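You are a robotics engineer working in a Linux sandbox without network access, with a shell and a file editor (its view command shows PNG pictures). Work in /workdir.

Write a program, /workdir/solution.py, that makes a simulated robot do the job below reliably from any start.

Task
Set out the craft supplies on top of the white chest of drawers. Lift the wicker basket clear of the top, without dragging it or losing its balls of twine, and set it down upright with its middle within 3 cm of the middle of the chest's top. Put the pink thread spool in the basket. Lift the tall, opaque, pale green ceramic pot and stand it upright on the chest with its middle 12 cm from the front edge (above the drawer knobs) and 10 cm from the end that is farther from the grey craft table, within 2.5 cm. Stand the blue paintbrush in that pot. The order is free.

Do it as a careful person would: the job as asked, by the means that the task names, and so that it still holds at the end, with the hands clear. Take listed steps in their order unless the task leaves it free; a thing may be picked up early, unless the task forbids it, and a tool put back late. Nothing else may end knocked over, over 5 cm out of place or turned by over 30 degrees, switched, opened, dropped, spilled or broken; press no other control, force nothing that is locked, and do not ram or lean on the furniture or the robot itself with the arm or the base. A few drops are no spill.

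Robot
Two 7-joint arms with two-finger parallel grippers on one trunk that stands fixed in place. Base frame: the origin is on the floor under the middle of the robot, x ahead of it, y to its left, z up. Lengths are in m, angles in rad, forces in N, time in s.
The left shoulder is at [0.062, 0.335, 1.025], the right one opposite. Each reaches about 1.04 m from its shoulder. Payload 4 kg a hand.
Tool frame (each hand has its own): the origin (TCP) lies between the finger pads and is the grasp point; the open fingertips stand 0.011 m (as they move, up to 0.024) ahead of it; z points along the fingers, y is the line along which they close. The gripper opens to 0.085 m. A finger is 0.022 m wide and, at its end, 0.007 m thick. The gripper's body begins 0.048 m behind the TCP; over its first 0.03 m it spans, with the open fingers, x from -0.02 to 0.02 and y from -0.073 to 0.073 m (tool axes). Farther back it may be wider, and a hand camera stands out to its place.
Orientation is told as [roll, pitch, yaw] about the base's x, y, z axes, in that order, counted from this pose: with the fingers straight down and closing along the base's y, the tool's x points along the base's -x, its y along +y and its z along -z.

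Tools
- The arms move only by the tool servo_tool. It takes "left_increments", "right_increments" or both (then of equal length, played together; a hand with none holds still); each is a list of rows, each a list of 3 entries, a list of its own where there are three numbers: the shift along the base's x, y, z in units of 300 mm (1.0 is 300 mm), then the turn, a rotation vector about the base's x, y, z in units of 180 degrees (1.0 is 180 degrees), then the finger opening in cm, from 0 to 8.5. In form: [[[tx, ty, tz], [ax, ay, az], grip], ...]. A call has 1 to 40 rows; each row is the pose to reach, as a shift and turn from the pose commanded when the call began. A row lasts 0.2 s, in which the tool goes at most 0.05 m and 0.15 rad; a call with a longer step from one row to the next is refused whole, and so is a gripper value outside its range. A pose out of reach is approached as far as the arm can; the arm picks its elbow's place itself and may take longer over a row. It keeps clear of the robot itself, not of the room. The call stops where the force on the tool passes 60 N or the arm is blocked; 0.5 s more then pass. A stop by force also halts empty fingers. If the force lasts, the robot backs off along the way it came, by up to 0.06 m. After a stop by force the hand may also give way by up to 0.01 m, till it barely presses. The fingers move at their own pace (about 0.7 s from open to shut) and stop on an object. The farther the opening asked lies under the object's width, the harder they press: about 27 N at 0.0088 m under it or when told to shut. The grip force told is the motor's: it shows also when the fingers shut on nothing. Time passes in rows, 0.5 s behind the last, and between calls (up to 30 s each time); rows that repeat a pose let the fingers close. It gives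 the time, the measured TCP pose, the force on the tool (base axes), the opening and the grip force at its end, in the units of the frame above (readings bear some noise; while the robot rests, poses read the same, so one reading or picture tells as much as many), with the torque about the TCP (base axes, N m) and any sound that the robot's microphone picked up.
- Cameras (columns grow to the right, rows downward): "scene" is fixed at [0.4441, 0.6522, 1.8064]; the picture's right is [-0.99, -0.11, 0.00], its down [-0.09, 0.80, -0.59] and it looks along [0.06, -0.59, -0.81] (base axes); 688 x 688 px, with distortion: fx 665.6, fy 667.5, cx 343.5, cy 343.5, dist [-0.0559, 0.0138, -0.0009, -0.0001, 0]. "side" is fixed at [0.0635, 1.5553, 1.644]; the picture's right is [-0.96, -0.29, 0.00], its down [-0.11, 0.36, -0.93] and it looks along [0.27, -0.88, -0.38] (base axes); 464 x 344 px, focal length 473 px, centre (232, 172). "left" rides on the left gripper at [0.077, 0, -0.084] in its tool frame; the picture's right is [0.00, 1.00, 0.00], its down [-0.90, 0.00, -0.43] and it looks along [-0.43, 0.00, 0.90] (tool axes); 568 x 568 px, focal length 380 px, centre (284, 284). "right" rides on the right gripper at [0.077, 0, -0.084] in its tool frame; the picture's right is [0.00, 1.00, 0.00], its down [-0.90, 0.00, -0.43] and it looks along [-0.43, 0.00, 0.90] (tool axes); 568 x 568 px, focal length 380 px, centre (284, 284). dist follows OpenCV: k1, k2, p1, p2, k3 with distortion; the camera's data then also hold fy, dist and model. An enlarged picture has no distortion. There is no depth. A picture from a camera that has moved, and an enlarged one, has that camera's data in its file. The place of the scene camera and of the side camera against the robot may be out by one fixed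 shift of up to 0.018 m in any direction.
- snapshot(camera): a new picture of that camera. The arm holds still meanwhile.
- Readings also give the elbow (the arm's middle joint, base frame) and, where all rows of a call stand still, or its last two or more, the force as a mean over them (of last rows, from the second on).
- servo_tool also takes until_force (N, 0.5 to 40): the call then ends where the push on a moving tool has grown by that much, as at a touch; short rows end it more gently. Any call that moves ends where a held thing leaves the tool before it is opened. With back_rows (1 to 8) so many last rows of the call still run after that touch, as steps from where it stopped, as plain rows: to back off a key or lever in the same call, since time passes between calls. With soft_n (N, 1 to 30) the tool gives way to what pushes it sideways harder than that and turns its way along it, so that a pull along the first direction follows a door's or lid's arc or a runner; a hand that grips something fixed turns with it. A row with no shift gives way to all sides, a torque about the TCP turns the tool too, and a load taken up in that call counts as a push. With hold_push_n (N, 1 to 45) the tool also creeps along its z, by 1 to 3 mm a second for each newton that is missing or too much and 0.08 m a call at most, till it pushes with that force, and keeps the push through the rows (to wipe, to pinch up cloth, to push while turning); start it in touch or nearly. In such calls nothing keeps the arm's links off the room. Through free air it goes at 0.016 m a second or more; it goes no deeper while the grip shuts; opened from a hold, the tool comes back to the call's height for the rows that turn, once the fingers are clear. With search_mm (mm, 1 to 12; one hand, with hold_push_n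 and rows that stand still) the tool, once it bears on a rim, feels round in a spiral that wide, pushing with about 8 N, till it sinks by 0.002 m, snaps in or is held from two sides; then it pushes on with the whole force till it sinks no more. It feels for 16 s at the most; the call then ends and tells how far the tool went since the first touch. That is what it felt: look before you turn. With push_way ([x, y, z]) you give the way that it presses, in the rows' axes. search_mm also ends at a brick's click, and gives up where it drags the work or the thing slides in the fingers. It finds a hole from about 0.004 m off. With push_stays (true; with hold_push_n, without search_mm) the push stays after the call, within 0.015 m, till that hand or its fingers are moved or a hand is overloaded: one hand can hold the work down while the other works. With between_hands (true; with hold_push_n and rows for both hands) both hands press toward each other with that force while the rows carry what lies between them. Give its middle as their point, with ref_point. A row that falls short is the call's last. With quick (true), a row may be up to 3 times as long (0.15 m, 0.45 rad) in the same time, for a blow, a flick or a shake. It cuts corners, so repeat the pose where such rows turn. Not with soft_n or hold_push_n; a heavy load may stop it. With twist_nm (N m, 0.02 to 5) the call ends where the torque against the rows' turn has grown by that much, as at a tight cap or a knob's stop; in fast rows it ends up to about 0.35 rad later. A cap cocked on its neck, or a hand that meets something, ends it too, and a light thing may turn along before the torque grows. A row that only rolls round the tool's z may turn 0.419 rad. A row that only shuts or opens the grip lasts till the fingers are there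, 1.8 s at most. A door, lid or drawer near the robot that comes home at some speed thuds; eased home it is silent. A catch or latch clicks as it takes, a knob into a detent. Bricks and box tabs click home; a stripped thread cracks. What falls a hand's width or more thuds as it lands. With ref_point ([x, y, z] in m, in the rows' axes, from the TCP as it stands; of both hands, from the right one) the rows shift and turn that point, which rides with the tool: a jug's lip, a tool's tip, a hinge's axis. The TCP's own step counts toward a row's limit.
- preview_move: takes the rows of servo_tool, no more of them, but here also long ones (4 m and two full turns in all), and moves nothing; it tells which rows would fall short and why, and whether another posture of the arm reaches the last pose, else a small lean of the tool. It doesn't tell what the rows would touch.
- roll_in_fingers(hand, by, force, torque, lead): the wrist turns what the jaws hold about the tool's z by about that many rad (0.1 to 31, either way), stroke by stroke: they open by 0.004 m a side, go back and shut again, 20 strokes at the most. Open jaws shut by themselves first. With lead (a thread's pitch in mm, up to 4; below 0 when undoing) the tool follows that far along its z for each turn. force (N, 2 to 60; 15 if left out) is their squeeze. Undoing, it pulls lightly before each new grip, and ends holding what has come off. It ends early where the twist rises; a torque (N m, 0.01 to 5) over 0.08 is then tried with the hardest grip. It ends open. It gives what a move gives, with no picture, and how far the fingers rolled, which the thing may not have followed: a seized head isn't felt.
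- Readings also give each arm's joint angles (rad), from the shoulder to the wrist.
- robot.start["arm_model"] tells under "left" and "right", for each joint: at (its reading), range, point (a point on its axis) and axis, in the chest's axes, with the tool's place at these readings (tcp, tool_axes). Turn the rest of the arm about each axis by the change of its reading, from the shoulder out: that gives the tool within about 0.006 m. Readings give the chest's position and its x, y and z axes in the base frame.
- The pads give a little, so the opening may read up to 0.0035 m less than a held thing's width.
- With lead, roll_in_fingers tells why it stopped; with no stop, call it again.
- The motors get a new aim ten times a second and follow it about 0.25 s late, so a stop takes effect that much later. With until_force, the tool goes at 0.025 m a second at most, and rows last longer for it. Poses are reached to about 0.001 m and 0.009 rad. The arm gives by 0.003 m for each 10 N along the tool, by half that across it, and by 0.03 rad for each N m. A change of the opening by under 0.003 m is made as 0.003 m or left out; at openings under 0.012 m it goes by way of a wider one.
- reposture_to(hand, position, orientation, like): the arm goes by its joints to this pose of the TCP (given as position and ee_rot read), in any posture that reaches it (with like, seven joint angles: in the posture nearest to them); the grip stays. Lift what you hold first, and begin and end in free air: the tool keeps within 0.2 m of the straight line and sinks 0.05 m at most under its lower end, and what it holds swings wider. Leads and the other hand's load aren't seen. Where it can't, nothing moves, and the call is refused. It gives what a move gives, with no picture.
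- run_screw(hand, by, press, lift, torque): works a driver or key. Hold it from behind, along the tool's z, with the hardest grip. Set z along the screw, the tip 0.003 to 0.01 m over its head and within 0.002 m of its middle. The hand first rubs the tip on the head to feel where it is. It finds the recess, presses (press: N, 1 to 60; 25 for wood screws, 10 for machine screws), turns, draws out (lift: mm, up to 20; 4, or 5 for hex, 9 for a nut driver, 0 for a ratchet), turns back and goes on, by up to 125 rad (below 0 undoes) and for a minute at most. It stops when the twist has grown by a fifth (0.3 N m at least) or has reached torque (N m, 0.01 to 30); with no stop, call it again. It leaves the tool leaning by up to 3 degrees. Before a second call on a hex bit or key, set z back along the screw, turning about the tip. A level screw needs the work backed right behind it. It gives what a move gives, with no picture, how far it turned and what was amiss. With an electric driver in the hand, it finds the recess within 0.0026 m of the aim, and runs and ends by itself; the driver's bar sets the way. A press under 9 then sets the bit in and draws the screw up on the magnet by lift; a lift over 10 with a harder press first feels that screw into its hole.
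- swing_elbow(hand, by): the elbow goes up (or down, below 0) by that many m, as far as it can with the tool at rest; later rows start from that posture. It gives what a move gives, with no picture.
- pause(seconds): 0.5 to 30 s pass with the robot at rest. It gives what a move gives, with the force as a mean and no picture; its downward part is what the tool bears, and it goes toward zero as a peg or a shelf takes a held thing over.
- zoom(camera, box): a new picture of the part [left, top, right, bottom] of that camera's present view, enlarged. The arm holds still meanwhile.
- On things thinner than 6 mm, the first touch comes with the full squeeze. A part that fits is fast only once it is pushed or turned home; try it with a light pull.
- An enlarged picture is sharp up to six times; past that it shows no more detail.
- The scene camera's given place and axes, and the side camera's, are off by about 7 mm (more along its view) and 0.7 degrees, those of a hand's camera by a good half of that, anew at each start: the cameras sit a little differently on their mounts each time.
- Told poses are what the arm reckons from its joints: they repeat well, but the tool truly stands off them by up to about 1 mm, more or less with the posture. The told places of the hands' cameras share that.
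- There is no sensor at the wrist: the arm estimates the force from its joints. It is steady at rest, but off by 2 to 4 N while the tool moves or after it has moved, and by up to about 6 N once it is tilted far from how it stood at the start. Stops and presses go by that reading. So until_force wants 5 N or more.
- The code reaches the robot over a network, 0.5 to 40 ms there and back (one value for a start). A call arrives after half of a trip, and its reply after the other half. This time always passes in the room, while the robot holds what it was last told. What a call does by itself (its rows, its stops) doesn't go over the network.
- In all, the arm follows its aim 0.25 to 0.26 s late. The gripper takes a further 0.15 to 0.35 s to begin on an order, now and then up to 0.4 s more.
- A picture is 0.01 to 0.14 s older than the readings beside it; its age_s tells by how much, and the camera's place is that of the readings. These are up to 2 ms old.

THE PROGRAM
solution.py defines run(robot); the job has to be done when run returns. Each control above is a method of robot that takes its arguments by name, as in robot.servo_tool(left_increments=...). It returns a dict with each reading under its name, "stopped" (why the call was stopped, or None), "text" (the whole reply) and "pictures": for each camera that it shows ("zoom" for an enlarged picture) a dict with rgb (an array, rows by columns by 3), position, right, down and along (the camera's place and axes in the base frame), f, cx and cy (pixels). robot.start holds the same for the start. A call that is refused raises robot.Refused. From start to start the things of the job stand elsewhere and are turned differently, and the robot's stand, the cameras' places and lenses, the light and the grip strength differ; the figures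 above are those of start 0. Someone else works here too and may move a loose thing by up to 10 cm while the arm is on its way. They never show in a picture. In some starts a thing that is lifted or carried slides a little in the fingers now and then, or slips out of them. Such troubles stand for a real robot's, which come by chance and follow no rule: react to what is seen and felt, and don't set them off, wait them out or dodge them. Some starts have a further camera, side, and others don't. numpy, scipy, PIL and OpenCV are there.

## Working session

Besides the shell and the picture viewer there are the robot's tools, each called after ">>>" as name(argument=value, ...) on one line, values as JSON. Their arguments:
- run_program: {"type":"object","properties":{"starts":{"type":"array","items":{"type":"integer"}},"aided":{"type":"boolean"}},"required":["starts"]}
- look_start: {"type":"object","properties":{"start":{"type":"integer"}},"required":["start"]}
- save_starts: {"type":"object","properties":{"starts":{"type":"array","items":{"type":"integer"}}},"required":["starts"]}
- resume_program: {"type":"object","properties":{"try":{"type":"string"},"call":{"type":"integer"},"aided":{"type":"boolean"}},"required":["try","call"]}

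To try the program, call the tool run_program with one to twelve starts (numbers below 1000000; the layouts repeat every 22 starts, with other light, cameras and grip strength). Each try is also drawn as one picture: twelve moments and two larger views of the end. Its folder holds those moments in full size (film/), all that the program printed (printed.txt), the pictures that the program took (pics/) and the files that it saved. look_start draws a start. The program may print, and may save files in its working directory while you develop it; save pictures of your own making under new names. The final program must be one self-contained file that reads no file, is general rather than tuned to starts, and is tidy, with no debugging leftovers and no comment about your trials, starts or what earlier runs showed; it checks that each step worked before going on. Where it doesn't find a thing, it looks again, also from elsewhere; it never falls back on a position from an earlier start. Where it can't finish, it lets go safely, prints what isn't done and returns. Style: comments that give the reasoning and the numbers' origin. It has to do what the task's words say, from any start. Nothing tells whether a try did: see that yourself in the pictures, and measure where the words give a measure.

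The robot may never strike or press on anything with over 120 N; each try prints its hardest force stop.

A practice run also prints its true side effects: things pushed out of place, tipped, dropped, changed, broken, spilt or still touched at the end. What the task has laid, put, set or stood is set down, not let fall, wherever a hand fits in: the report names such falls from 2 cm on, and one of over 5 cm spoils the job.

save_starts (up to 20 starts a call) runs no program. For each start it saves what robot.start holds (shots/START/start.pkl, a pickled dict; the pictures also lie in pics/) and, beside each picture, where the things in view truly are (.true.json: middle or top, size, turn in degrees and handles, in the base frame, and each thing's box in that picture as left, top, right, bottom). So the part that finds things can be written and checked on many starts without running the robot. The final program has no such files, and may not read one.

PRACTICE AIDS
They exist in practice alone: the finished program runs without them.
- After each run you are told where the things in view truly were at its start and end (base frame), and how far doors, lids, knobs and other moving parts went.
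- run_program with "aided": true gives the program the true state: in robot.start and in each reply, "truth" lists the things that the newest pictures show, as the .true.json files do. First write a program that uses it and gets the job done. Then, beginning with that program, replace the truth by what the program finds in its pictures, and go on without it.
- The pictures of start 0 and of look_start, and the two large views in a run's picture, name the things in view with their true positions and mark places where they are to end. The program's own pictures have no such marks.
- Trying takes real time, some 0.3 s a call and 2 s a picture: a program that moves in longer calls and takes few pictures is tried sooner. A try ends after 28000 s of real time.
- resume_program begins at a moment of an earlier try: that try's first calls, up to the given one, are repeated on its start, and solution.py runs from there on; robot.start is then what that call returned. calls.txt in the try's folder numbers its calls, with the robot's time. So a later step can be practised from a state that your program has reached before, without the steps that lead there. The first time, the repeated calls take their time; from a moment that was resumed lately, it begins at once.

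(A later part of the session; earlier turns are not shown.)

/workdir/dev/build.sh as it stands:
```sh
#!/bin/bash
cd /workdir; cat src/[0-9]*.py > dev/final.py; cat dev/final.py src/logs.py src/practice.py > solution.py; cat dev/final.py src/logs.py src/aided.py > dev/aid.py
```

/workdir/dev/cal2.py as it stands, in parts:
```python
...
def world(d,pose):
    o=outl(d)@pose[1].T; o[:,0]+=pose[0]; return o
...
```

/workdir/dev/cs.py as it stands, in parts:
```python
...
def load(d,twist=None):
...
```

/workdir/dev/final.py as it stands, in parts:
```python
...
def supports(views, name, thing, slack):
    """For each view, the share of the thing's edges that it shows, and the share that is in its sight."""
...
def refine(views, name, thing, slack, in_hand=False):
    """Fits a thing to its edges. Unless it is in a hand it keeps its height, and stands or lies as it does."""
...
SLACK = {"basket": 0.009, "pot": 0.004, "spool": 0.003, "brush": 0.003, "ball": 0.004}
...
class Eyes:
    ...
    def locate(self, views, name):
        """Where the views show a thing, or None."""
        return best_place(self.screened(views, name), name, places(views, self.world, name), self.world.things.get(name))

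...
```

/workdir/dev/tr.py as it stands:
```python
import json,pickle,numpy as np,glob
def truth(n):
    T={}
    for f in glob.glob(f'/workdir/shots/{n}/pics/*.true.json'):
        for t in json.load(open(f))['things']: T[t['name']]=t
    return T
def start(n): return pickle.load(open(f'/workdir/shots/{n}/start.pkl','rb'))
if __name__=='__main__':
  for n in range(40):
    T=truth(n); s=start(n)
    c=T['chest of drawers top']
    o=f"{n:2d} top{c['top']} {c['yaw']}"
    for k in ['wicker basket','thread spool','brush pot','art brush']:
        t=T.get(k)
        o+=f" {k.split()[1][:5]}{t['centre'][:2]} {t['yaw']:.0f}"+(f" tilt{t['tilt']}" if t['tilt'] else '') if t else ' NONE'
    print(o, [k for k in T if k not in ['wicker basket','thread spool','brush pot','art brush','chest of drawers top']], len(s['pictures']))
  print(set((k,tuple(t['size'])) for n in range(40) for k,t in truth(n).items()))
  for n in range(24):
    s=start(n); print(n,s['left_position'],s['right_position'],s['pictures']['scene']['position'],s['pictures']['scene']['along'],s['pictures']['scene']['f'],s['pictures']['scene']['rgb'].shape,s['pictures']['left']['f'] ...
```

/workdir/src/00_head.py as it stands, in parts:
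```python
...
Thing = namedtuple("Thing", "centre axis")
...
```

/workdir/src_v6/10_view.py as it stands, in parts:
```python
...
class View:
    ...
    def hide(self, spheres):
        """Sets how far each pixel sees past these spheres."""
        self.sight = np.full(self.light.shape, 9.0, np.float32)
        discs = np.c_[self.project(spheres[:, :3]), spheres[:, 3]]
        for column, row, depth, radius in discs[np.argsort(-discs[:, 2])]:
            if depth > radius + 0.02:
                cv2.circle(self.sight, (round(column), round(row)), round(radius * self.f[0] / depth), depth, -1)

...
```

```bash
cd /workdir; cat runs/025_start96/log.txt | grep -v sink# | cut -c1-190 | head -120
```

```text
chest True Thing(centre=array([0.7106, 0.0001, 0.86  ]), axis=array([ 1.    , -0.0006,  0.    ])) [array([-0.0009,  0.0007,  0.0018,  0.007 ,  0.002 ,  0.0038]), array([ 0.0008,  0.001 , -0.
chest True Thing(centre=array([0.7112, 0.0004, 0.86  ]), axis=array([1.    , 0.0001, 0.    ])) [array([-0.001 ,  0.0007,  0.0018,  0.0078,  0.003 ,  0.0031]), array([ 0.0006,  0.0011, -0.001
   see#4 basket [0.7915 0.1708 0.86  ] [1. 0. 0.] 0.88/1.00 0.41/0.60 1.7s
   see#4 pot [0.5691 0.3134 0.915 ] [0. 0. 1.] 0.45/1.00 0.00/0.00 0.1s
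   see#4 spool [0.5519 0.0825 0.8815] [0. 0. 1.] 0.54/1.00 0.67/1.00 0.2s
   see#4 brush [ 0.5578 -0.2051  0.865 ] [ 0.95 -0.31  0.  ] 0.62/1.00 0.64/1.00 0.6s
[28.1] grasp spool left [  0. -34.   0.] 0.055 basket_berths
   see#7 spool [0.5503 0.0816 0.8815] [0. 0. 1.] 0.45/1.00 0.58/1.00 0.3s
   see#7 basket [0.7914 0.1707 0.86  ] [ 1. -0.  0.] 0.15/0.21 0.88/1.00 1.6s
   see#7 pot [0.5672 0.3145 0.915 ] [0. 0. 1.] 0.00/0.00 0.37/1.00 0.1s
   see#7 brush [ 0.5574 -0.2043  0.865 ] [ 0.95 -0.33  0.  ] 0.00/0.00 0.49/1.00 0.9s
   see#9 spool [0.5507 0.0819 0.8815] [0. 0. 1.] 0.32/1.00 0.62/1.00 0.3s
   see#9 basket [0.7917 0.1707 0.86  ] [1. 0. 0.] 0.13/0.17 0.88/1.00 1.4s
   see#9 pot [0.5666 0.3129 0.915 ] [0. 0. 1.] 0.00/0.00 0.34/1.00 0.1s
   see#9 brush [ 0.5569 -0.2042  0.865 ] [ 0.95 -0.32  0.  ] 0.00/0.00 0.50/1.00 0.6s
   see#11 spool [0.5505 0.0818 0.8815] [0. 0. 1.] 0.32/1.00 0.42/0.87 0.3s
[53.9] grip spool [(0.0271, array([0.545 , 0.0821, 0.8982]))]
[55.0] berth spool [0.1412 0.2866 0.0462] [ 24.1174 -24.0137  45.1235] 24 top 0.185 0.007
[59.5] SETBACK the left hand has no hold on the spool stopped in row 19 (left hand): the held thing left the tool; the commanded pose 
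   see#13 basket [0.7916 0.1707 0.86  ] [1. 0. 0.] 0.88/1.00 0.41/0.59 0.89/1.00 2.2s
   see#13 pot [0.568  0.3133 0.915 ] [0. 0. 1.] 0.44/1.00 0.00/0.00 0.38/1.00 0.2s
   see#13 spool [0.6287 0.2223 0.874 ] [0.91 0.42 0.  ] 0.51/1.00 0.40/1.00 0.43/0.68 0.3s
   see#13 brush [ 0.5572 -0.205   0.865 ] [ 0.95 -0.31  0.  ] 0.60/1.00 0.65/1.00 0.46/1.00 1.1s
[73.4] grasp spool left [ 0.509  -5.9784  4.8662] 0.055 basket_berths
   see#16 spool [0.6275 0.222  0.874 ] [0.91 0.42 0.  ] 0.50/0.95 0.47/0.76 0.3s
   see#16 basket [0.7907 0.1707 0.86  ] [1. 0. 0.] 0.10/0.10 0.82/0.95 1.7s
   see#16 pot [0.5659 0.3124 0.915 ] [0. 0. 1.] 0.13/0.36 0.29/1.00 0.1s
   see#16 brush [ 0.5569 -0.2044  0.865 ] [ 0.95 -0.32  0.  ] 0.00/0.00 0.43/0.74 0.7s
   see#18 spool [0.6249 0.2211 0.874 ] [0.91 0.41 0.  ] 0.26/0.37 0.22/0.95 0.4s
   see#18 basket [0.7908 0.1708 0.86  ] [ 1. -0.  0.] 0.06/0.06 0.83/0.95 1.6s
   see#18 pot [0.5673 0.3148 0.915 ] [0. 0. 1.] -0.00/0.06 0.37/1.00 0.1s
   see#18 brush [ 0.5569 -0.2043  0.865 ] [ 0.95 -0.32  0.  ] 0.00/0.00 0.43/0.76 0.7s
   see#20 spool [0.6276 0.211  0.8815] [0. 0. 1.] 0.15/0.37 0.18/0.95 0.3s
[93.8] SETBACK the spool has been moved None
   see#22 basket [0.7916 0.1709 0.86  ] [1. 0. 0.] 0.88/1.00 0.40/0.59 0.89/1.00 1.6s
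   see#22 pot [0.5681 0.3136 0.915 ] [0. 0. 1.] 0.45/1.00 0.00/0.00 0.37/1.00 0.1s
   see#22 spool [0.6287 0.2223 0.874 ] [0.91 0.42 0.  ] 0.50/1.00 0.41/1.00 0.43/0.68 0.2s
   see#22 brush [ 0.5573 -0.205   0.865 ] [ 0.95 -0.31  0.  ] 0.62/1.00 0.64/1.00 0.45/1.00 0.8s
[103.0] grasp spool left [ 0.5128 -5.978   4.9025] 0.055 basket_berths
   see#25 spool [0.6273 0.2222 0.874 ] [0.91 0.41 0.  ] 0.41/1.00 0.46/0.76 0.2s
   see#25 basket [0.7907 0.1707 0.86  ] [1. 0. 0.] 0.10/0.10 0.82/0.95 1.1s
   see#25 pot [0.5657 0.3126 0.915 ] [0. 0. 1.] 0.13/0.33 0.27/1.00 0.1s
   see#25 brush [ 0.5569 -0.2042  0.865 ] [ 0.95 -0.32  0.  ] 0.00/0.00 0.44/0.78 0.4s
   see#27 spool [0.6249 0.221  0.874 ] [0.93 0.38 0.  ] 0.26/0.34 0.23/0.89 0.3s
   see#27 basket [0.7907 0.1708 0.86  ] [1. 0. 0.] 0.05/0.05 0.81/0.94 1.3s
   see#27 pot [0.5679 0.313  0.915 ] [0. 0. 1.] 0.00/0.06 0.35/1.00 0.1s
   see#27 brush [ 0.5576 -0.2047  0.865 ] [ 0.95 -0.32  0.  ] 0.00/0.00 0.41/0.74 0.5s
   see#29 spool [0.6279 0.2192 0.8815] [0. 0. 1.] 0.21/0.37 0.09/0.76 0.2s
[120.1] SETBACK the spool has been moved None
   see#31 basket [0.7913 0.1707 0.86  ] [1. 0. 0.] 0.87/1.00 0.41/0.59 0.88/1.00 2.0s
   see#31 pot [0.5677 0.3133 0.915 ] [0. 0. 1.] 0.44/1.00 0.00/0.00 0.37/1.00 0.1s
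   see#31 spool [0.6285 0.2221 0.874 ] [0.91 0.42 0.  ] 0.52/1.00 0.39/1.00 0.43/0.68 0.2s
   see#31 brush [ 0.5572 -0.2048  0.865 ] [ 0.95 -0.31  0.  ] 0.64/1.00 0.65/1.00 0.46/1.00 0.8s
[128.9] grasp spool left [ 0.5168 -5.9777  4.9416] 0.055 basket_berths
   see#34 spool [0.6278 0.2221 0.874 ] [0.91 0.41 0.  ] 0.48/0.87 0.46/0.74 0.2s
   see#34 basket [0.7909 0.1708 0.86  ] [ 1. -0.  0.] 0.10/0.10 0.83/0.95 1.2s
   see#34 pot [0.5661 0.3125 0.915 ] [0. 0. 1.] 0.13/0.33 0.30/1.00 0.1s
   see#34 brush [ 0.5573 -0.2044  0.865 ] [ 0.95 -0.32  0.  ] 0.00/0.00 0.43/0.78 0.5s
   see#36 spool [0.6246 0.221  0.874 ] [0.92 0.4  0.  ] 0.28/0.39 0.20/0.92 0.2s
   see#36 basket [0.7906 0.1708 0.86  ] [1. 0. 0.] 0.06/0.06 0.81/0.94 1.3s
   see#36 pot [0.5677 0.3138 0.915 ] [0. 0. 1.] 0.01/0.06 0.35/1.00 0.1s
   see#36 brush [ 0.5571 -0.2044  0.865 ] [ 0.95 -0.32  0.  ] 0.00/0.00 0.42/0.76 0.5s
   see#38 spool [0.6322 0.2098 0.8815] [0. 0. 1.] 0.10/0.21 0.28/1.00 0.3s
[146.5] SETBACK the spool has been moved None
   see#40 basket [0.7914 0.1707 0.86  ] [ 1. -0.  0.] 0.88/1.00 0.40/0.59 0.88/1.00 1.9s
   see#40 pot [0.5681 0.3133 0.915 ] [0. 0. 1.] 0.44/1.00 0.00/0.00 0.37/1.00 0.1s
   see#40 spool [0.6285 0.2221 0.874 ] [0.91 0.42 0.  ] 0.53/1.00 0.39/1.00 0.43/0.68 0.2s
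   see#40 brush [ 0.5573 -0.205   0.865 ] [ 0.95 -0.31  0.  ] 0.63/1.00 0.64/1.00 0.45/1.00 1.0s
[155.7] grasp spool left [ 0.5025 -5.9789  4.8043] 0.055 basket_berths
   see#43 spool [0.6275 0.2224 0.874 ] [0.91 0.41 0.  ] 0.40/0.97 0.46/0.76 0.2s
   see#43 basket [0.7908 0.1708 0.86  ] [1. 0. 0.] 0.10/0.10 0.83/0.95 1.2s
   see#43 pot [0.5656 0.3127 0.915 ] [0. 0. 1.] 0.16/0.36 0.29/1.00 0.1s
   see#43 brush [ 0.5569 -0.2043  0.865 ] [ 0.95 -0.32  0.  ] 0.00/0.00 0.44/0.78 0.5s
   see#45 spool [0.6247 0.2211 0.874 ] [0.91 0.41 0.  ] 0.25/0.37 0.22/0.92 0.2s
   see#45 basket [0.7905 0.1708 0.86  ] [1. 0. 0.] 0.05/0.05 0.81/0.94 1.2s
   see#45 pot [0.5679 0.313  0.915 ] [0. 0. 1.] 0.00/0.06 0.35/1.00 0.1s
   see#45 brush [ 0.5569 -0.2044  0.865 ] [ 0.95 -0.32  0.  ] 0.00/0.00 0.43/0.74 0.5s
   see#47 spool [0.6304 0.21   0.8815] [0. 0. 1.] 0.18/0.32 0.32/1.00 0.3s
[174.0] SETBACK the spool has been moved None
   see#49 basket [0.7915 0.1707 0.86  ] [1. 0. 0.] 0.88/1.00 0.40/0.59 0.89/1.00 1.8s
   see#49 pot [0.5681 0.3134 0.915 ] [0. 0. 1.] 0.43/1.00 0.00/0.00 0.37/1.00 0.1s
   see#49 spool [0.6286 0.2221 0.874 ] [0.91 0.42 0.  ] 0.51/1.00 0.39/1.00 0.43/0.68 0.2s
   see#49 brush [ 0.5573 -0.2051  0.865 ] [ 0.95 -0.31  0.  ] 0.61/1.00 0.65/1.00 0.45/1.00 1.1s
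[183.1] grasp spool left [ 0.5021 -5.979   4.8003] 0.055 basket_berths
   see#52 spool [0.6275 0.222  0.874 ] [0.92 0.4  0.  ] 0.52/0.89 0.45/0.74 0.2s
   see#52 basket [0.7907 0.1708 0.86  ] [1. 0. 0.] 0.10/0.10 0.83/0.95 1.4s
   see#52 pot [0.5654 0.3126 0.915 ] [0. 0. 1.] 0.14/0.33 0.27/1.00 0.1s
   see#52 brush [ 0.5569 -0.2044  0.865 ] [ 0.95 -0.32  0.  ] 0.00/0.00 0.42/0.74 0.5s
   see#54 spool [0.6247 0.221  0.874 ] [0.92 0.4  0.  ] 0.26/0.37 0.21/0.92 0.2s
   see#54 basket [0.7906 0.1707 0.86  ] [1. 0. 0.] 0.06/0.06 0.82/0.95 1.4s
   see#54 pot [0.5677 0.3136 0.915 ] [0. 0. 1.] -0.00/0.08 0.35/1.00 0.1s
   see#54 brush [ 0.557  -0.2044  0.865 ] [ 0.95 -0.32  0.  ] 0.00/0.00 0.42/0.74 0.5s
   see#56 spool [0.6282 0.2128 0.8815] [0. 0. 1.] 0.21/0.37 0.10/0.89 0.2s
[201.6] SETBACK the spool has been moved None
   see#58 basket [0.7917 0.1706 0.86  ] [ 1. -0.  0.] 0.88/1.00 0.39/0.59 0.89/1.00 2.2s
   see#58 pot [0.5684 0.3134 0.915 ] [0. 0. 1.] 0.45/1.00 0.00/0.00 0.36/1.00 0.1s
   see#58 spool [0.6289 0.2223 0.874 ] [0.91 0.42 0.  ] 0.49/1.00 0.40/1.00 0.43/0.68 0.3s
   see#58 brush [ 0.5571 -0.2049  0.865 ] [ 0.95 -0.31  0.  ] 0.60/1.00 0.64/1.00 0.47/1.00 1.1s
[210.7] grasp pot left [  0. -40.   0.] 0.085 goal_berths
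   see#61 pot [0.5665 0.3131 0.915 ] [0. 0. 1.] 0.67/1.00 0.31/1.00 0.1s
   see#61 basket [0.791  0.1707 0.86  ] [1. 0. 0.] 0.15/0.21 0.88/1.00 1.3s
   see#61 spool [0.6271 0.2217 0.874 ] [0.91 0.41 0.  ] 0.61/1.00 0.43/0.87 0.3s
   see#61 brush [ 0.5573 -0.2044  0.865 ] [ 0.95 -0.32  0.  ] 0.00/0.00 0.48/1.00 0.5s
   see#63 pot [0.5663 0.3131 0.915 ] [0. 0. 1.] 0.76/1.00 0.31/1.00 0.1s
   see#63 basket [0.7909 0.1706 0.86  ] [1. 0. 0.] 0.13/0.19 0.88/1.00 1.5s
   see#63 spool [0.6274 0.2217 0.874 ] [0.91 0.42 0.  ] 0.59/1.00 0.43/0.84 0.2s
   see#63 brush [ 0.557  -0.2043  0.865 ] [ 0.95 -0.32  0.  ] 0.00/0.00 0.49/1.00 0.5s
   see#65 pot [0.5664 0.3128 0.915 ] [0. 0. 1.] 0.51/0.81 0.24/0.83 0.1s
[230.9] grip pot [(0.0723, array([0.5665, 0.3134, 0.944 ]))]
[232.1] berth pot [-0.1049 -0.3001  0.084 ] [-28.36 -28.36 -45.  ] 25 top 0.162 0.020
[232.1] SETBACK the pot has slid down in the fingers None
[233.6] feel left 0.1065 stopped in row 4 (left hand): the force on the tool changed by as much
   see#68 basket [0.7916 0.1707 0.86  ] [ 1. -0.  0.] 0.88/1.00 0.40/0.59 0.89/1.00 1.9s
   see#68 pot [0.5693 0.3143 0.915 ] [0. 0. 1.] 0.43/1.00 0.00/0.00 0.37/1.00 0.1s
   see#68 spool [0.6288 0.2223 0.874 ] [0.91 0.42 0.  ] 0.50/1.00 0.40/1.00 0.43/0.68 0.2s
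   see#68 brush [ 0.5573 -0.205   0.865 ] [ 0.95 -0.31  0.  ] 0.64/1.00 0.65/1.00 0.46/1.00 1.0s
[244.4] grasp pot left [  0. -40.   0.] 0.085 goal_berths
   see#71 pot [0.5676 0.3137 0.915 ] [0. 0. 1.] 0.66/1.00 0.35/1.00 0.1s
   see#71 basket [0.791  0.1707 0.86  ] [1. 0. 0.] 0.15/0.21 0.88/1.00 1.5s
   see#71 spool [0.6272 0.2215 0.874 ] [0.91 0.41 0.  ] 0.61/1.00 0.42/0.79 0.2s
```

View /workdir/runs/025_start96/film.png

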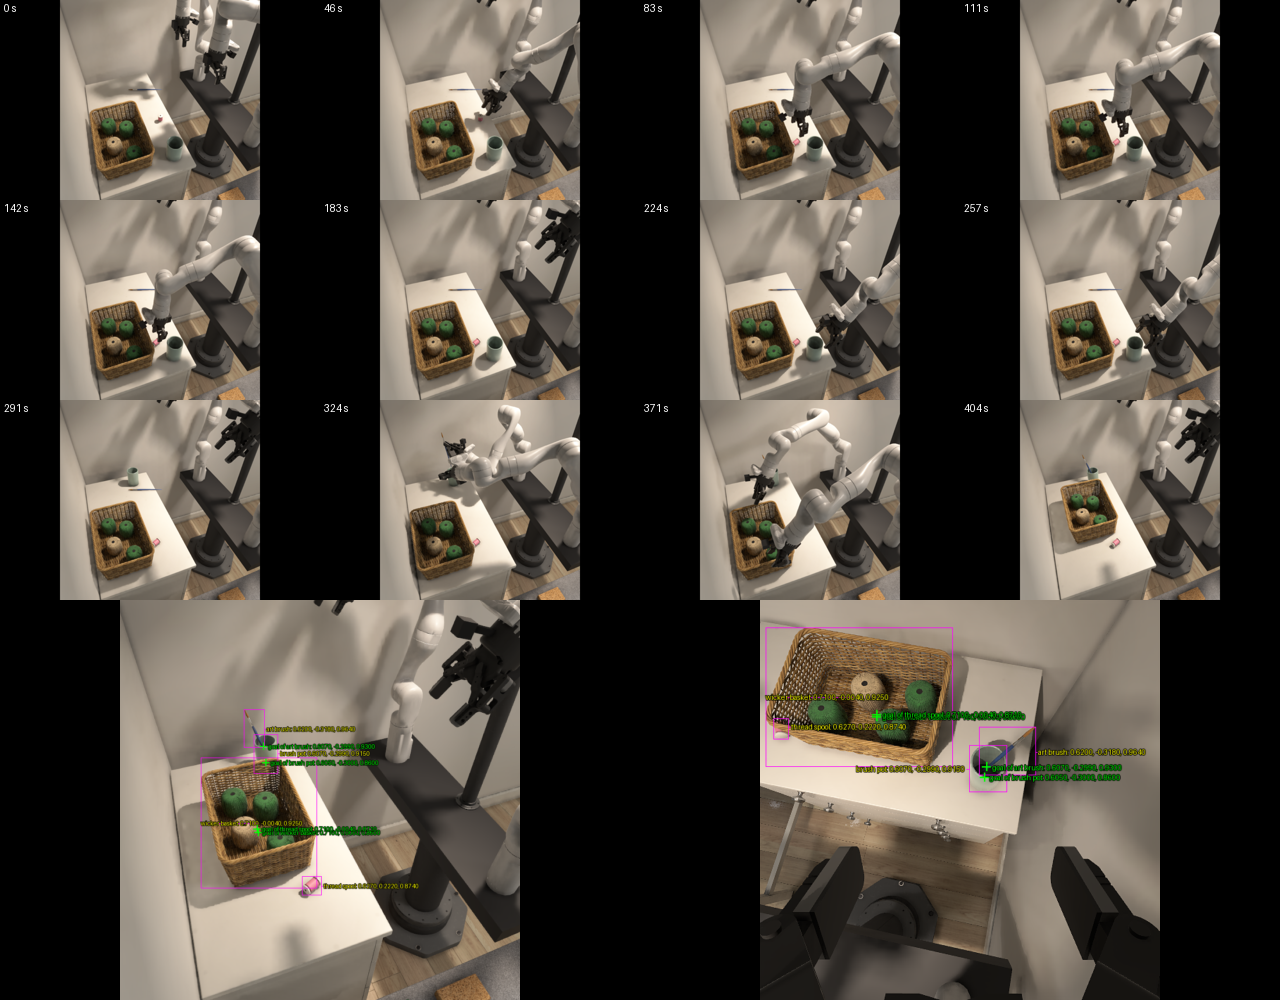

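```bash
cd /workdir; cat dev/sv.py; cat dev/cs.py; python3 dev/sv.py 025_96 "16,17,18,19,20,21" 500
```

```text
"""Show recorded views by index: sv.py 016_45 31,33 [size]"""
import sys,glob,os,cv2,numpy as np,pickle
a,b=sys.argv[1].split('_'); d=f'/workdir/runs/{a}_start{b}'
F=[f for f in sorted(glob.glob(d+'/pics/*.png')) if not os.path.basename(f).startswith('000')]
S=int(sys.argv[3]) if len(sys.argv)>3 else 500
im=[]
for i in eval(sys.argv[2]):
    x=cv2.resize(cv2.imread(F[i]),(S,S),interpolation=cv2.INTER_AREA); cv2.putText(x,f'{i} '+os.path.basename(F[i]),(5,20),0,.6,(0,0,255),2); im.append(x)
n=min(len(im),1800//S); im+=[im[0]*0]*(-len(im)%n)
cv2.imwrite('/workdir/dev/a.jpg',np.vstack([np.hstack(im[i:i+n]) for i in range(0,len(im),n)]))
"""Calibration samples: start pictures and the first parked views of recorded runs."""
import sys,os,glob,json,pickle,cv2,numpy as np; sys.path.insert(0,'/workdir/dev')
os.environ['OMP_NUM_THREADS']='1'; os.environ['OPENBLAS_NUM_THREADS']='1'
from final import *
from tr import truth
np.set_printoptions(precision=1,suppress=True,linewidth=220)
KEY={'basket':'wicker basket','pot':'brush pot','spool':'thread spool','brush':'art brush'}
def pic(f):
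    p=json.load(open(f[:-3]+'json')); p['rgb']=cv2.imread(f)[...,::-1].copy(); return p
def runs():
    seen={}
    for d in sorted(glob.glob('/workdir/runs/0*_start*')):
        k=int(d.split('/')[-1][:3])
        if k>=15 and os.path.exists(d+'/record2.pkl'): seen[int(d.split('start')[-1])]=d
    return [seen[k] for k in sorted(seen)]
class Rb: pass
def true_things(n):
    T=truth(n%22); o={}
    for name,k in KEY.items():
        c,yaw=np.array(T[k]['centre']),np.radians(T[k]['yaw'])
        o[name]=Thing(np.r_[c[:2],TOP],heading(yaw+np.pi/2)) if name=='basket' else Thing(c,heading(yaw) if name=='brush' else UP)
    return Thing(np.array(T['chest of drawers top']['top']),heading(0.)),o
def load(d,twist=None):
    st,R,c,cams=pickle.load(open(d+'/record2.pkl','rb'))
    F=[f for f in sorted(glob.glob(d+'/pics/*.png')) if not os.path.basename(f).startswith('000')]
    def tw(p,h):
        if twist is not None:
            A=np.stack([p[k] for k in('right','down','along')],1); t=twist[h]
            p['position']=p['position']+A@t[:3]; A=A@turn(t[3:]); p['right'],p['down'],p['along']=A.T
        return p
    rb=Rb(); rb.start=dict(st,pictures={h:tw(pic(f'{d}/pics/000_{h}.png'),h) for h in HANDS})
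    rig=Rig(rb); w=World(); eyes=Eyes(rig,w)
    def view(i):
        h=R[i]['hand']; rig.state=R[i]['state']; rb.snapshot=lambda camera:{'pictures':{h:tw(pic(F[i]),h) if h in HANDS else pic(F[i])}}
        return eyes.view(h)
    return eyes,view,R
```

View /workdir/dev/a.jpg

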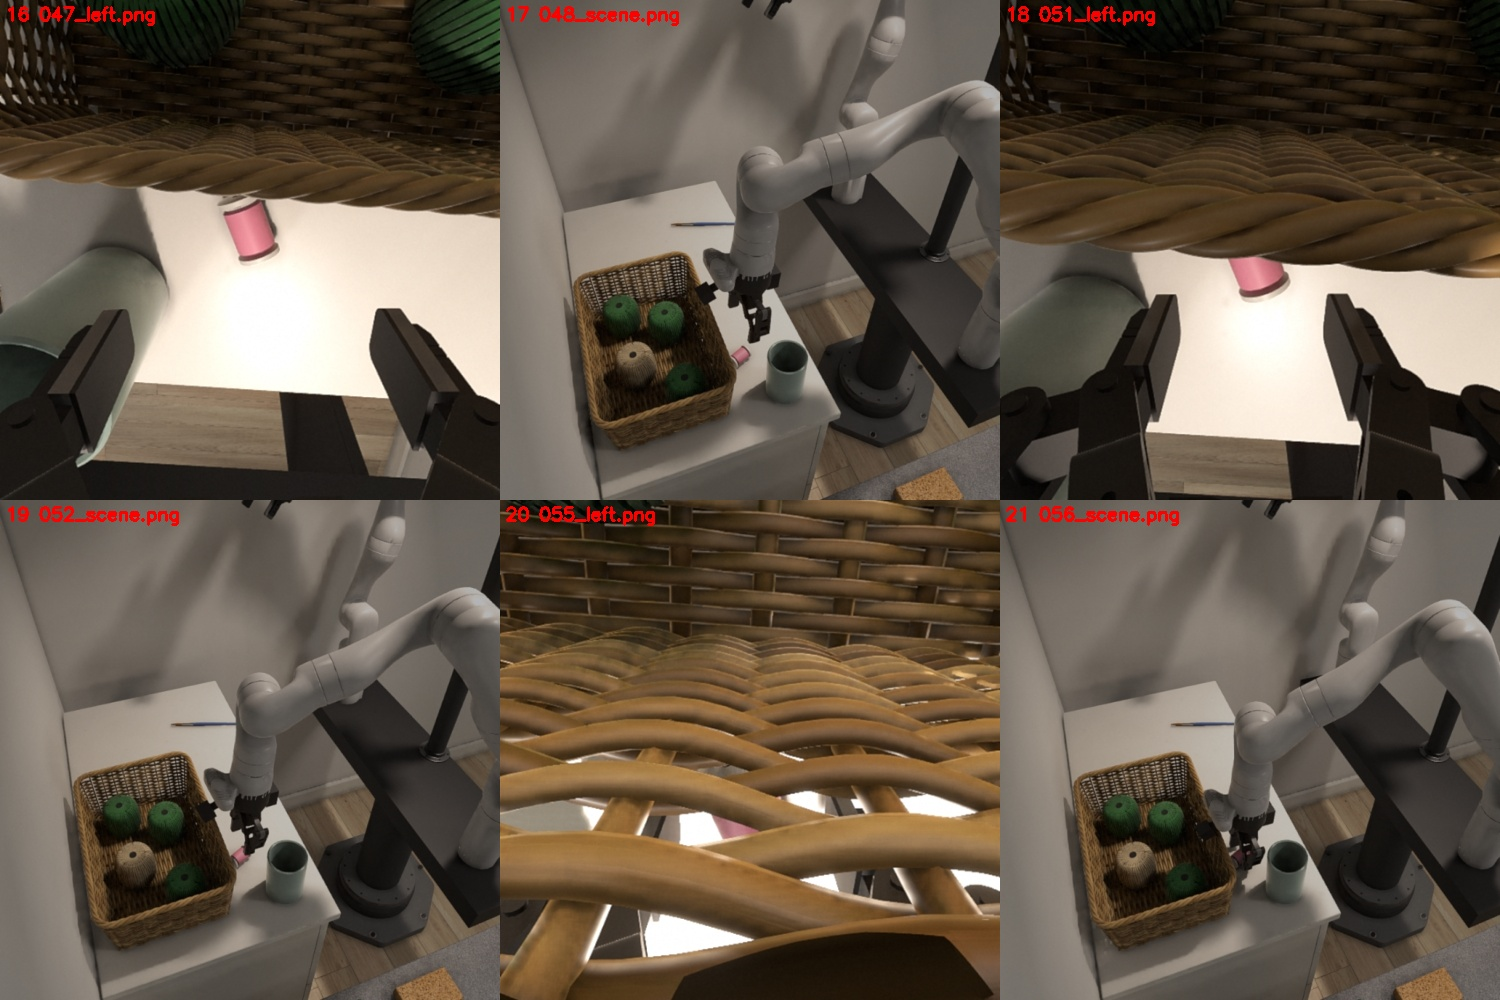

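```bash
cd /workdir; cat > dev/ll.py <<'E'
"""Re-evaluate recorded looks at a thing: known vs. new place."""
import sys; sys.path.insert(0,'/workdir/dev')
from cs import *
np.set_printoptions(precision=3,suppress=True)
def setup(d):
    eyes,view,R=load(d)
    st,_,c,cams=pickle.load(open(d+'/record2.pkl','rb'))
    for k,(w,f) in cams.items(): eyes.cameras[k].white,eyes.cameras[k].fix=w,f
    eyes.world.chest=Thing(*c); eyes.scene_aligned=True
    return eyes,view,R
if __name__=='__main__':
    a,b=sys.argv[1].split('_'); eyes,view,R=setup(f'/workdir/runs/{a}_start{b}')
    for i in eval(sys.argv[2]):
        name,t,idx=R[i]['found'][0]
        eyes.world.things={k:Thing(*v) for k,v in R[i]['things'].items()}
        vs=[view(j) for j in idx]; known=eyes.world.things[name]
        now=eyes.locate(vs,name)
        k2=refine(vs,name,known,SLACK[name])
        print(i,name,'known',supports(vs,name,known,SLACK[name]/2).ravel(),'refined',supports(vs,name,k2,SLACK[name]/2)[0],'now',now and (now.centre-known.centre,now.axis,supports(vs,name,now,SLACK[name]/2).ravel()))
E
python3 dev/ll.py 025_96 "18,20,27,29,38,47,56"
sed -i 's/if depth > radius + 0.02:/if depth > radius:/' src/10_view.py; bash dev/build.sh; echo; python3 dev/ll.py 025_96 "18,20,27,29,38,47,56"
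```

```text
18 spool known [0.21  0.342 0.342 0.684] refined [0.258 0.223] now (array([-0.003, -0.001,  0.   ]), array([0.914, 0.406, 0.   ]), array([0.258, 0.223, 0.368, 0.947]))
20 spool known [0.    0.098 0.184 0.711] refined [0.    0.212] now (array([ 0.003, -0.01 ,  0.007]), array([0., 0., 1.]), array([0.151, 0.183, 0.368, 0.947]))
27 spool known [0.163 0.331 0.316 0.711] refined [0.261 0.23 ] now (array([-0.002, -0.001,  0.   ]), array([0.926, 0.378, 0.   ]), array([0.261, 0.23 , 0.342, 0.895]))
29 spool known [-0.     0.073  0.211  0.684] refined [0.    0.193] now (array([ 0.003, -0.002,  0.007]), array([0., 0., 1.]), array([0.213, 0.085, 0.368, 0.763]))
38 spool known [0.    0.067 0.211 0.711] refined [ 0.008 -0.005] now (array([ 0.008, -0.011,  0.007]), array([0., 0., 1.]), array([0.102, 0.283, 0.211, 1.   ]))
47 spool known [0.    0.087 0.211 0.711] refined [0.    0.205] now (array([ 0.006, -0.011,  0.007]), array([0., 0., 1.]), array([0.179, 0.324, 0.316, 1.   ]))
56 spool known [0.    0.076 0.184 0.684] refined [0.    0.204] now (array([ 0.003, -0.008,  0.007]), array([0., 0., 1.]), array([0.205, 0.101, 0.368, 0.895]))

18 spool known [0.21  0.342 0.342 0.684] refined [0.258 0.223] now (array([-0.003, -0.001,  0.   ]), array([0.914, 0.406, 0.   ]), array([0.258, 0.223, 0.368, 0.947]))
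20 spool known [0.    0.098 0.    0.711] refined [0.    0.212] now (array([0.004, 0.002, 0.   ]), array([0.918, 0.397, 0.   ]), array([0.   , 0.212, 0.   , 0.474]))
27 spool known [0.163 0.331 0.316 0.711] refined [0.261 0.23 ] now (array([-0.002, -0.001,  0.   ]), array([0.926, 0.378, 0.   ]), array([0.261, 0.23 , 0.342, 0.895]))
29 spool known [0.    0.073 0.    0.684] refined [0.    0.193] now (array([ 0.007, -0.011,  0.007]), array([0., 0., 1.]), array([0.   , 0.294, 0.   , 0.947]))
38 spool known [0.    0.067 0.    0.711] refined [0.    0.196] now (array([ 0.007, -0.011,  0.007]), array([0., 0., 1.]), array([0.   , 0.288, 0.   , 1.   ]))
47 spool known [0.    0.087 0.    0.711] refined [0.    0.205] now (array([ 0.005, -0.011,  0.007]), array([0., 0., 1.]), array([0.   , 0.321, 0.   , 0.974]))
56 spool known [0.    0.076 0.    0.684] refined [0.    0.204] now (array([0.007, 0.009, 0.   ]), array([0.494, 0.869, 0.   ]), array([0.   , 0.293, 0.   , 0.658]))
```

```bash
cd /workdir; python3 - <<'E'
import glob,re
# where were moves noticed: count looks since the last "grasp"/"basket" plan line
for f in sorted(glob.glob('runs/0*_start*/log.txt')):
    k=int(f.split('/')[1][:3])
    if k<17: continue
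    looks=[];name=None;last={}
    for l in open(f):
        m=re.match(r'\[[\d.]+\] (grasp (\w+)|basket)',l)
        if m: name=m.group(2) or 'basket'; looks=[]
        m=re.match(r'\s+see#(\d+) (\w+) (.*)',l)
        if m and m.group(2)==name: looks.append((m.group(1),m.group(3)[:90]))
        if 'SETBACK' in l and ('moved' in l or 'not where' in l):
            print(f.split('/')[1],'|',name,len(looks),'|',l.strip()[:60], '|', looks[-1] if len(looks)==3 else '')
E
```

```text
017_start43 | spool 2 | [29.1] SETBACK the spool has been moved None [-0.077  0.49   | 
017_start54 | brush 3 | [128.3] SETBACK the brush has been moved None [ 0.066 -0.229 | ('29', '[ 0.634  -0.2115  0.865 ] [-0.97  0.26  0.  ] 0.02/0.74 0.39/0.89 0.8s')
018_start58 | spool 2 | [29.8] SETBACK the spool has been moved None [ 0.288  0.332  | 
018_start59 | spool 2 | [37.3] SETBACK the spool has been moved None [ 0.321  0.581  | 
018_start61 | pot 1 | [267.1] SETBACK the pot is not where it was None [ 0.152  0. | 
018_start62 | spool 2 | [33.9] SETBACK the spool has been moved None [ 0.311  0.38   | 
018_start64 | pot 3 | [201.8] SETBACK the pot has been moved None [ 0.646  0.904 - | ('46', '[ 0.7277 -0.0949  0.915 ] [0. 0. 1.] 0.08/1.00 0.24/1.00 0.1s')
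018_start64 | pot 2 | [229.3] SETBACK the pot is not where it was None [ 0.653  0. | 
018_start64 | pot 3 | [265.2] SETBACK the pot has been moved None [ 0.646  0.904 - | ('62', '[ 0.7278 -0.0968  0.915 ] [0. 0. 1.] 0.09/1.00 0.22/1.00 0.2s')
018_start64 | pot 3 | [298.7] SETBACK the pot has been moved None [ 0.649  0.908 - | ('71', '[ 0.7279 -0.099   0.915 ] [0. 0. 1.] 0.10/1.00 0.19/1.00 0.1s')
018_start64 | brush 1 | [323.2] SETBACK the pot has been moved None [ 0.091 -0.23    | 
018_start64 | brush 1 | [348.6] SETBACK the pot has been moved None [ 0.091 -0.23    | 
018_start64 | brush 2 | [382.2] SETBACK the pot has been moved None [ 0.091 -0.23    | 
018_start64 | brush 1 | [410.1] SETBACK the pot has been moved None [ 0.091 -0.23    | 
018_start64 | brush 2 | [442.8] SETBACK the pot has been moved None [ 0.091 -0.23    | 
018_start64 | brush 1 | [469.7] SETBACK the pot has been moved None [ 0.091 -0.23    | 
018_start64 | pot 3 | [507.5] SETBACK the pot has been moved None [ 0.639  0.909 - | ('114', '[ 0.7278 -0.0947  0.915 ] [0. 0. 1.] 0.08/1.00 0.26/1.00 0.1s')
018_start64 | pot 1 | [529.7] SETBACK the pot has been moved None [ 0.686  0.733 - | 
018_start64 | pot 3 | [562.2] SETBACK the pot has been moved None [ 0.642  0.902 - | ('128', '[ 0.7278 -0.0947  0.915 ] [0. 0. 1.] 0.10/1.00 0.27/1.00 0.2s')
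018_start64 | pot 3 | [598.1] SETBACK the pot has been moved None [ 0.644  0.904 - | ('137', '[ 0.7281 -0.0943  0.915 ] [0. 0. 1.] 0.09/1.00 0.26/1.00 0.2s')
018_start64 | pot 1 | [620.5] SETBACK the pot has been moved None [ 0.686  0.73  - | 
018_start64 | pot 2 | [647.2] SETBACK the pot has been moved None [ 0.656  0.798 - | 
018_start66 | spool 2 | [31.4] SETBACK the spool has been moved None [ 0.335  0.351  | 
018_start67 | spool 2 | [35.6] SETBACK the spool has been moved None [ 0.283  0.48   | 
020_start67 | spool 2 | [35.8] SETBACK the spool has been moved None | 
021_start68 | pot 2 | [93.1] SETBACK the pot has been moved None | 
021_start78 | pot 2 | [88.3] SETBACK the pot has been moved None | 
021_start79 | spool 3 | [48.7] SETBACK the spool has been moved None | ('9', '[0.5548 0.0283 0.8815] [0. 0. 1.] 0.53/1.00 0.00/0.21 0.3s')
021_start79 | spool 3 | [84.9] SETBACK the spool has been moved None | ('18', '[0.554  0.0279 0.8815] [0. 0. 1.] 0.62/1.00 0.01/0.26 0.3s')
021_start79 | spool 3 | [120.5] SETBACK the spool has been moved None | ('27', '[0.5541 0.028  0.8815] [0. 0. 1.] 0.62/1.00 0.01/0.26 0.3s')
021_start79 | spool 3 | [159.9] SETBACK the spool has been moved None | ('36', '[0.554  0.0281 0.8815] [0. 0. 1.] 0.62/1.00 0.01/0.26 0.3s')
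021_start79 | spool 3 | [200.5] SETBACK the spool has been moved None | ('45', '[0.554  0.028  0.8815] [0. 0. 1.] 0.62/1.00 0.01/0.26 0.2s')
021_start79 | spool 3 | [236.1] SETBACK the spool has been moved None | ('54', '[0.5542 0.0281 0.8815] [0. 0. 1.] 0.63/1.00 0.01/0.29 0.4s')
021_start79 | brush 1 | [311.8] SETBACK the brush has been moved None | 
021_start79 | brush 1 | [336.3] SETBACK the brush has been moved None | 
021_start79 | brush 1 | [359.6] SETBACK the brush has been moved None | 
021_start79 | brush 1 | [387.3] SETBACK the brush has been moved None | 
021_start79 | brush 1 | [407.1] SETBACK the brush has been moved None | 
021_start79 | brush 1 | [429.0] SETBACK the brush has been moved None | 
021_start79 | brush 1 | [462.6] SETBACK the brush has been moved None | 
021_start79 | brush 1 | [493.4] SETBACK the brush has been moved None | 
021_start79 | brush 1 | [523.8] SETBACK the brush has been moved None | 
021_start79 | brush 1 | [549.8] SETBACK the brush has been moved None | 
021_start79 | brush 1 | [574.4] SETBACK the brush has been moved None | 
021_start79 | brush 1 | [611.7] SETBACK the brush has been moved None | 
021_start79 | spool 1 | [684.3] SETBACK the spool is not where it was None | 
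021_start79 | spool 1 | [706.3] SETBACK the pot has been moved None | 
021_start79 | spool 1 | [728.5] SETBACK the pot has been moved None | 
021_start79 | spool 1 | [749.0] SETBACK the pot has been moved None | 
021_start79 | spool 1 | [773.3] SETBACK the spool has been moved None | 
021_start79 | spool 1 | [795.5] SETBACK the spool is not where it was None | 
024_start208 | pot 1 | [89.3] SETBACK the pot has been moved None | 
024_start79 | pot 1 | [142.2] SETBACK the pot has been moved None | 
024_start80 | spool 2 | [41.0] SETBACK the spool has been moved None | 
024_start83 | pot 1 | [92.1] SETBACK the pot has been moved None | 
024_start84 | pot 1 | [140.9] SETBACK the pot has been moved None | 
025_start89 | spool 2 | [46.9] SETBACK the spool has been moved None | 
025_start92 | pot 1 | [92.5] SETBACK the pot has been moved None | 
025_start96 | spool 3 | [93.8] SETBACK the spool has been moved None | ('20', '[0.6276 0.211  0.8815] [0. 0. 1.] 0.15/0.37 0.18/0.95 0.3s')
025_start96 | spool 3 | [120.1] SETBACK the spool has been moved None | ('29', '[0.6279 0.2192 0.8815] [0. 0. 1.] 0.21/0.37 0.09/0.76 0.2s')
025_start96 | spool 3 | [146.5] SETBACK the spool has been moved None | ('38', '[0.6322 0.2098 0.8815] [0. 0. 1.] 0.10/0.21 0.28/1.00 0.3s')
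025_start96 | spool 3 | [174.0] SETBACK the spool has been moved None | ('47', '[0.6304 0.21   0.8815] [0. 0. 1.] 0.18/0.32 0.32/1.00 0.3s')
025_start96 | spool 3 | [201.6] SETBACK the spool has been moved None | ('56', '[0.6282 0.2128 0.8815] [0. 0. 1.] 0.21/0.37 0.10/0.89 0.2s')
```

```bash
cd /workdir; cat dev/ed.py; grep -n "see#2[0-9] brush\|SETBACK" runs/017_start54/log.txt | cut -c1-160; python3 - <<'E'
import glob,re,collections,numpy as np
D=collections.defaultdict(list)
for f in sorted(glob.glob('runs/02[0-9]_start*/log.txt')):
    looks=[];name=None
    for l in open(f):
        m=re.match(r'\[[\d.]+\] (grasp (\w+)|basket)',l)
        if m: name=m.group(2) or 'basket'; looks=[]
        m=re.match(r'\s+see#(\d+) (\w+) (.*)',l)
        if m and m.group(2)==name: looks.append(sum(float(a) for a in re.findall(r'(-?[\d.]+)/[\d.]+',l)))
        if '] grip' in l and len(looks)==3: D[name].append(looks)
for k,v in D.items(): print(k,len(v),np.percentile(v,[0,10,50],axis=0).T.round(2).tolist())
E
```

```text
def sub(f,a,b):
    s=open(f).read(); assert s.count(a)==1,(f,a,s.count(a)); open(f,'w').write(s.replace(a,b))
def between(f,a,b,new):
    s=open(f).read(); i=s.index(a); j=s.index(b,i) if b else len(s); open(f,'w').write(s[:i]+new+s[j:])
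H,V,W,F,R,E,P,J=['/workdir/src/'+f for f in ('00_head.py','10_view.py','20_plan.py','25_find.py','30_rig.py','32_eyes.py','35_planner.py','40_job.py')]
19:[47.1] SETBACK the left hand has no hold on the spool stopped in row 20 (left hand): the held thing left the tool; the commanded pose is now the measured one
40:   see#20 brush [ 0.555  -0.1752  0.865 ] [-0.97  0.25  0.  ] 0.10/0.15 0.66/1.00 0.6s
46:   see#22 brush [ 0.555  -0.1755  0.865 ] [-0.97  0.26  0.  ] 0.72/1.00 0.57/1.00 0.67/1.00 0.9s
49:   see#25 brush [ 0.5543 -0.1721  0.865 ] [-0.97  0.26  0.  ] 0.67/1.00 0.38/1.00 0.7s
53:   see#27 brush [ 0.5538 -0.1728  0.865 ] [-0.96  0.27  0.  ] 0.63/1.00 0.46/1.00 0.8s
58:   see#29 brush [ 0.634  -0.2115  0.865 ] [-0.97  0.26  0.  ] 0.02/0.74 0.39/0.89 0.8s
59:[128.3] SETBACK the brush has been moved None [ 0.066 -0.229  0.005  1.155 -0.084  1.569  0.115] [ 0.339  0.497 -0.147  1.808  0.4    0.679  2.117]
spool 40 [[0.14, 0.69, 0.91], [0.24, 0.53, 0.87], [0.0, 0.39, 0.7], [0.57, 0.74, 1.08]]
pot 51 [[0.84, 0.98, 1.07], [0.83, 1.01, 1.1], [0.56, 0.66, 0.75], [0.51, 0.77, 0.84]]
brush 50 [[1.07, 1.18, 1.27], [0.83, 1.14, 1.3], [0.7, 0.87, 1.02], [0.53, 0.75, 0.84]]
basket 41 [[0.67, 1.17, 1.44], [0.66, 0.95, 1.15], [0.59, 0.75, 0.97], [1.33, 2.29, 2.43]]
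```

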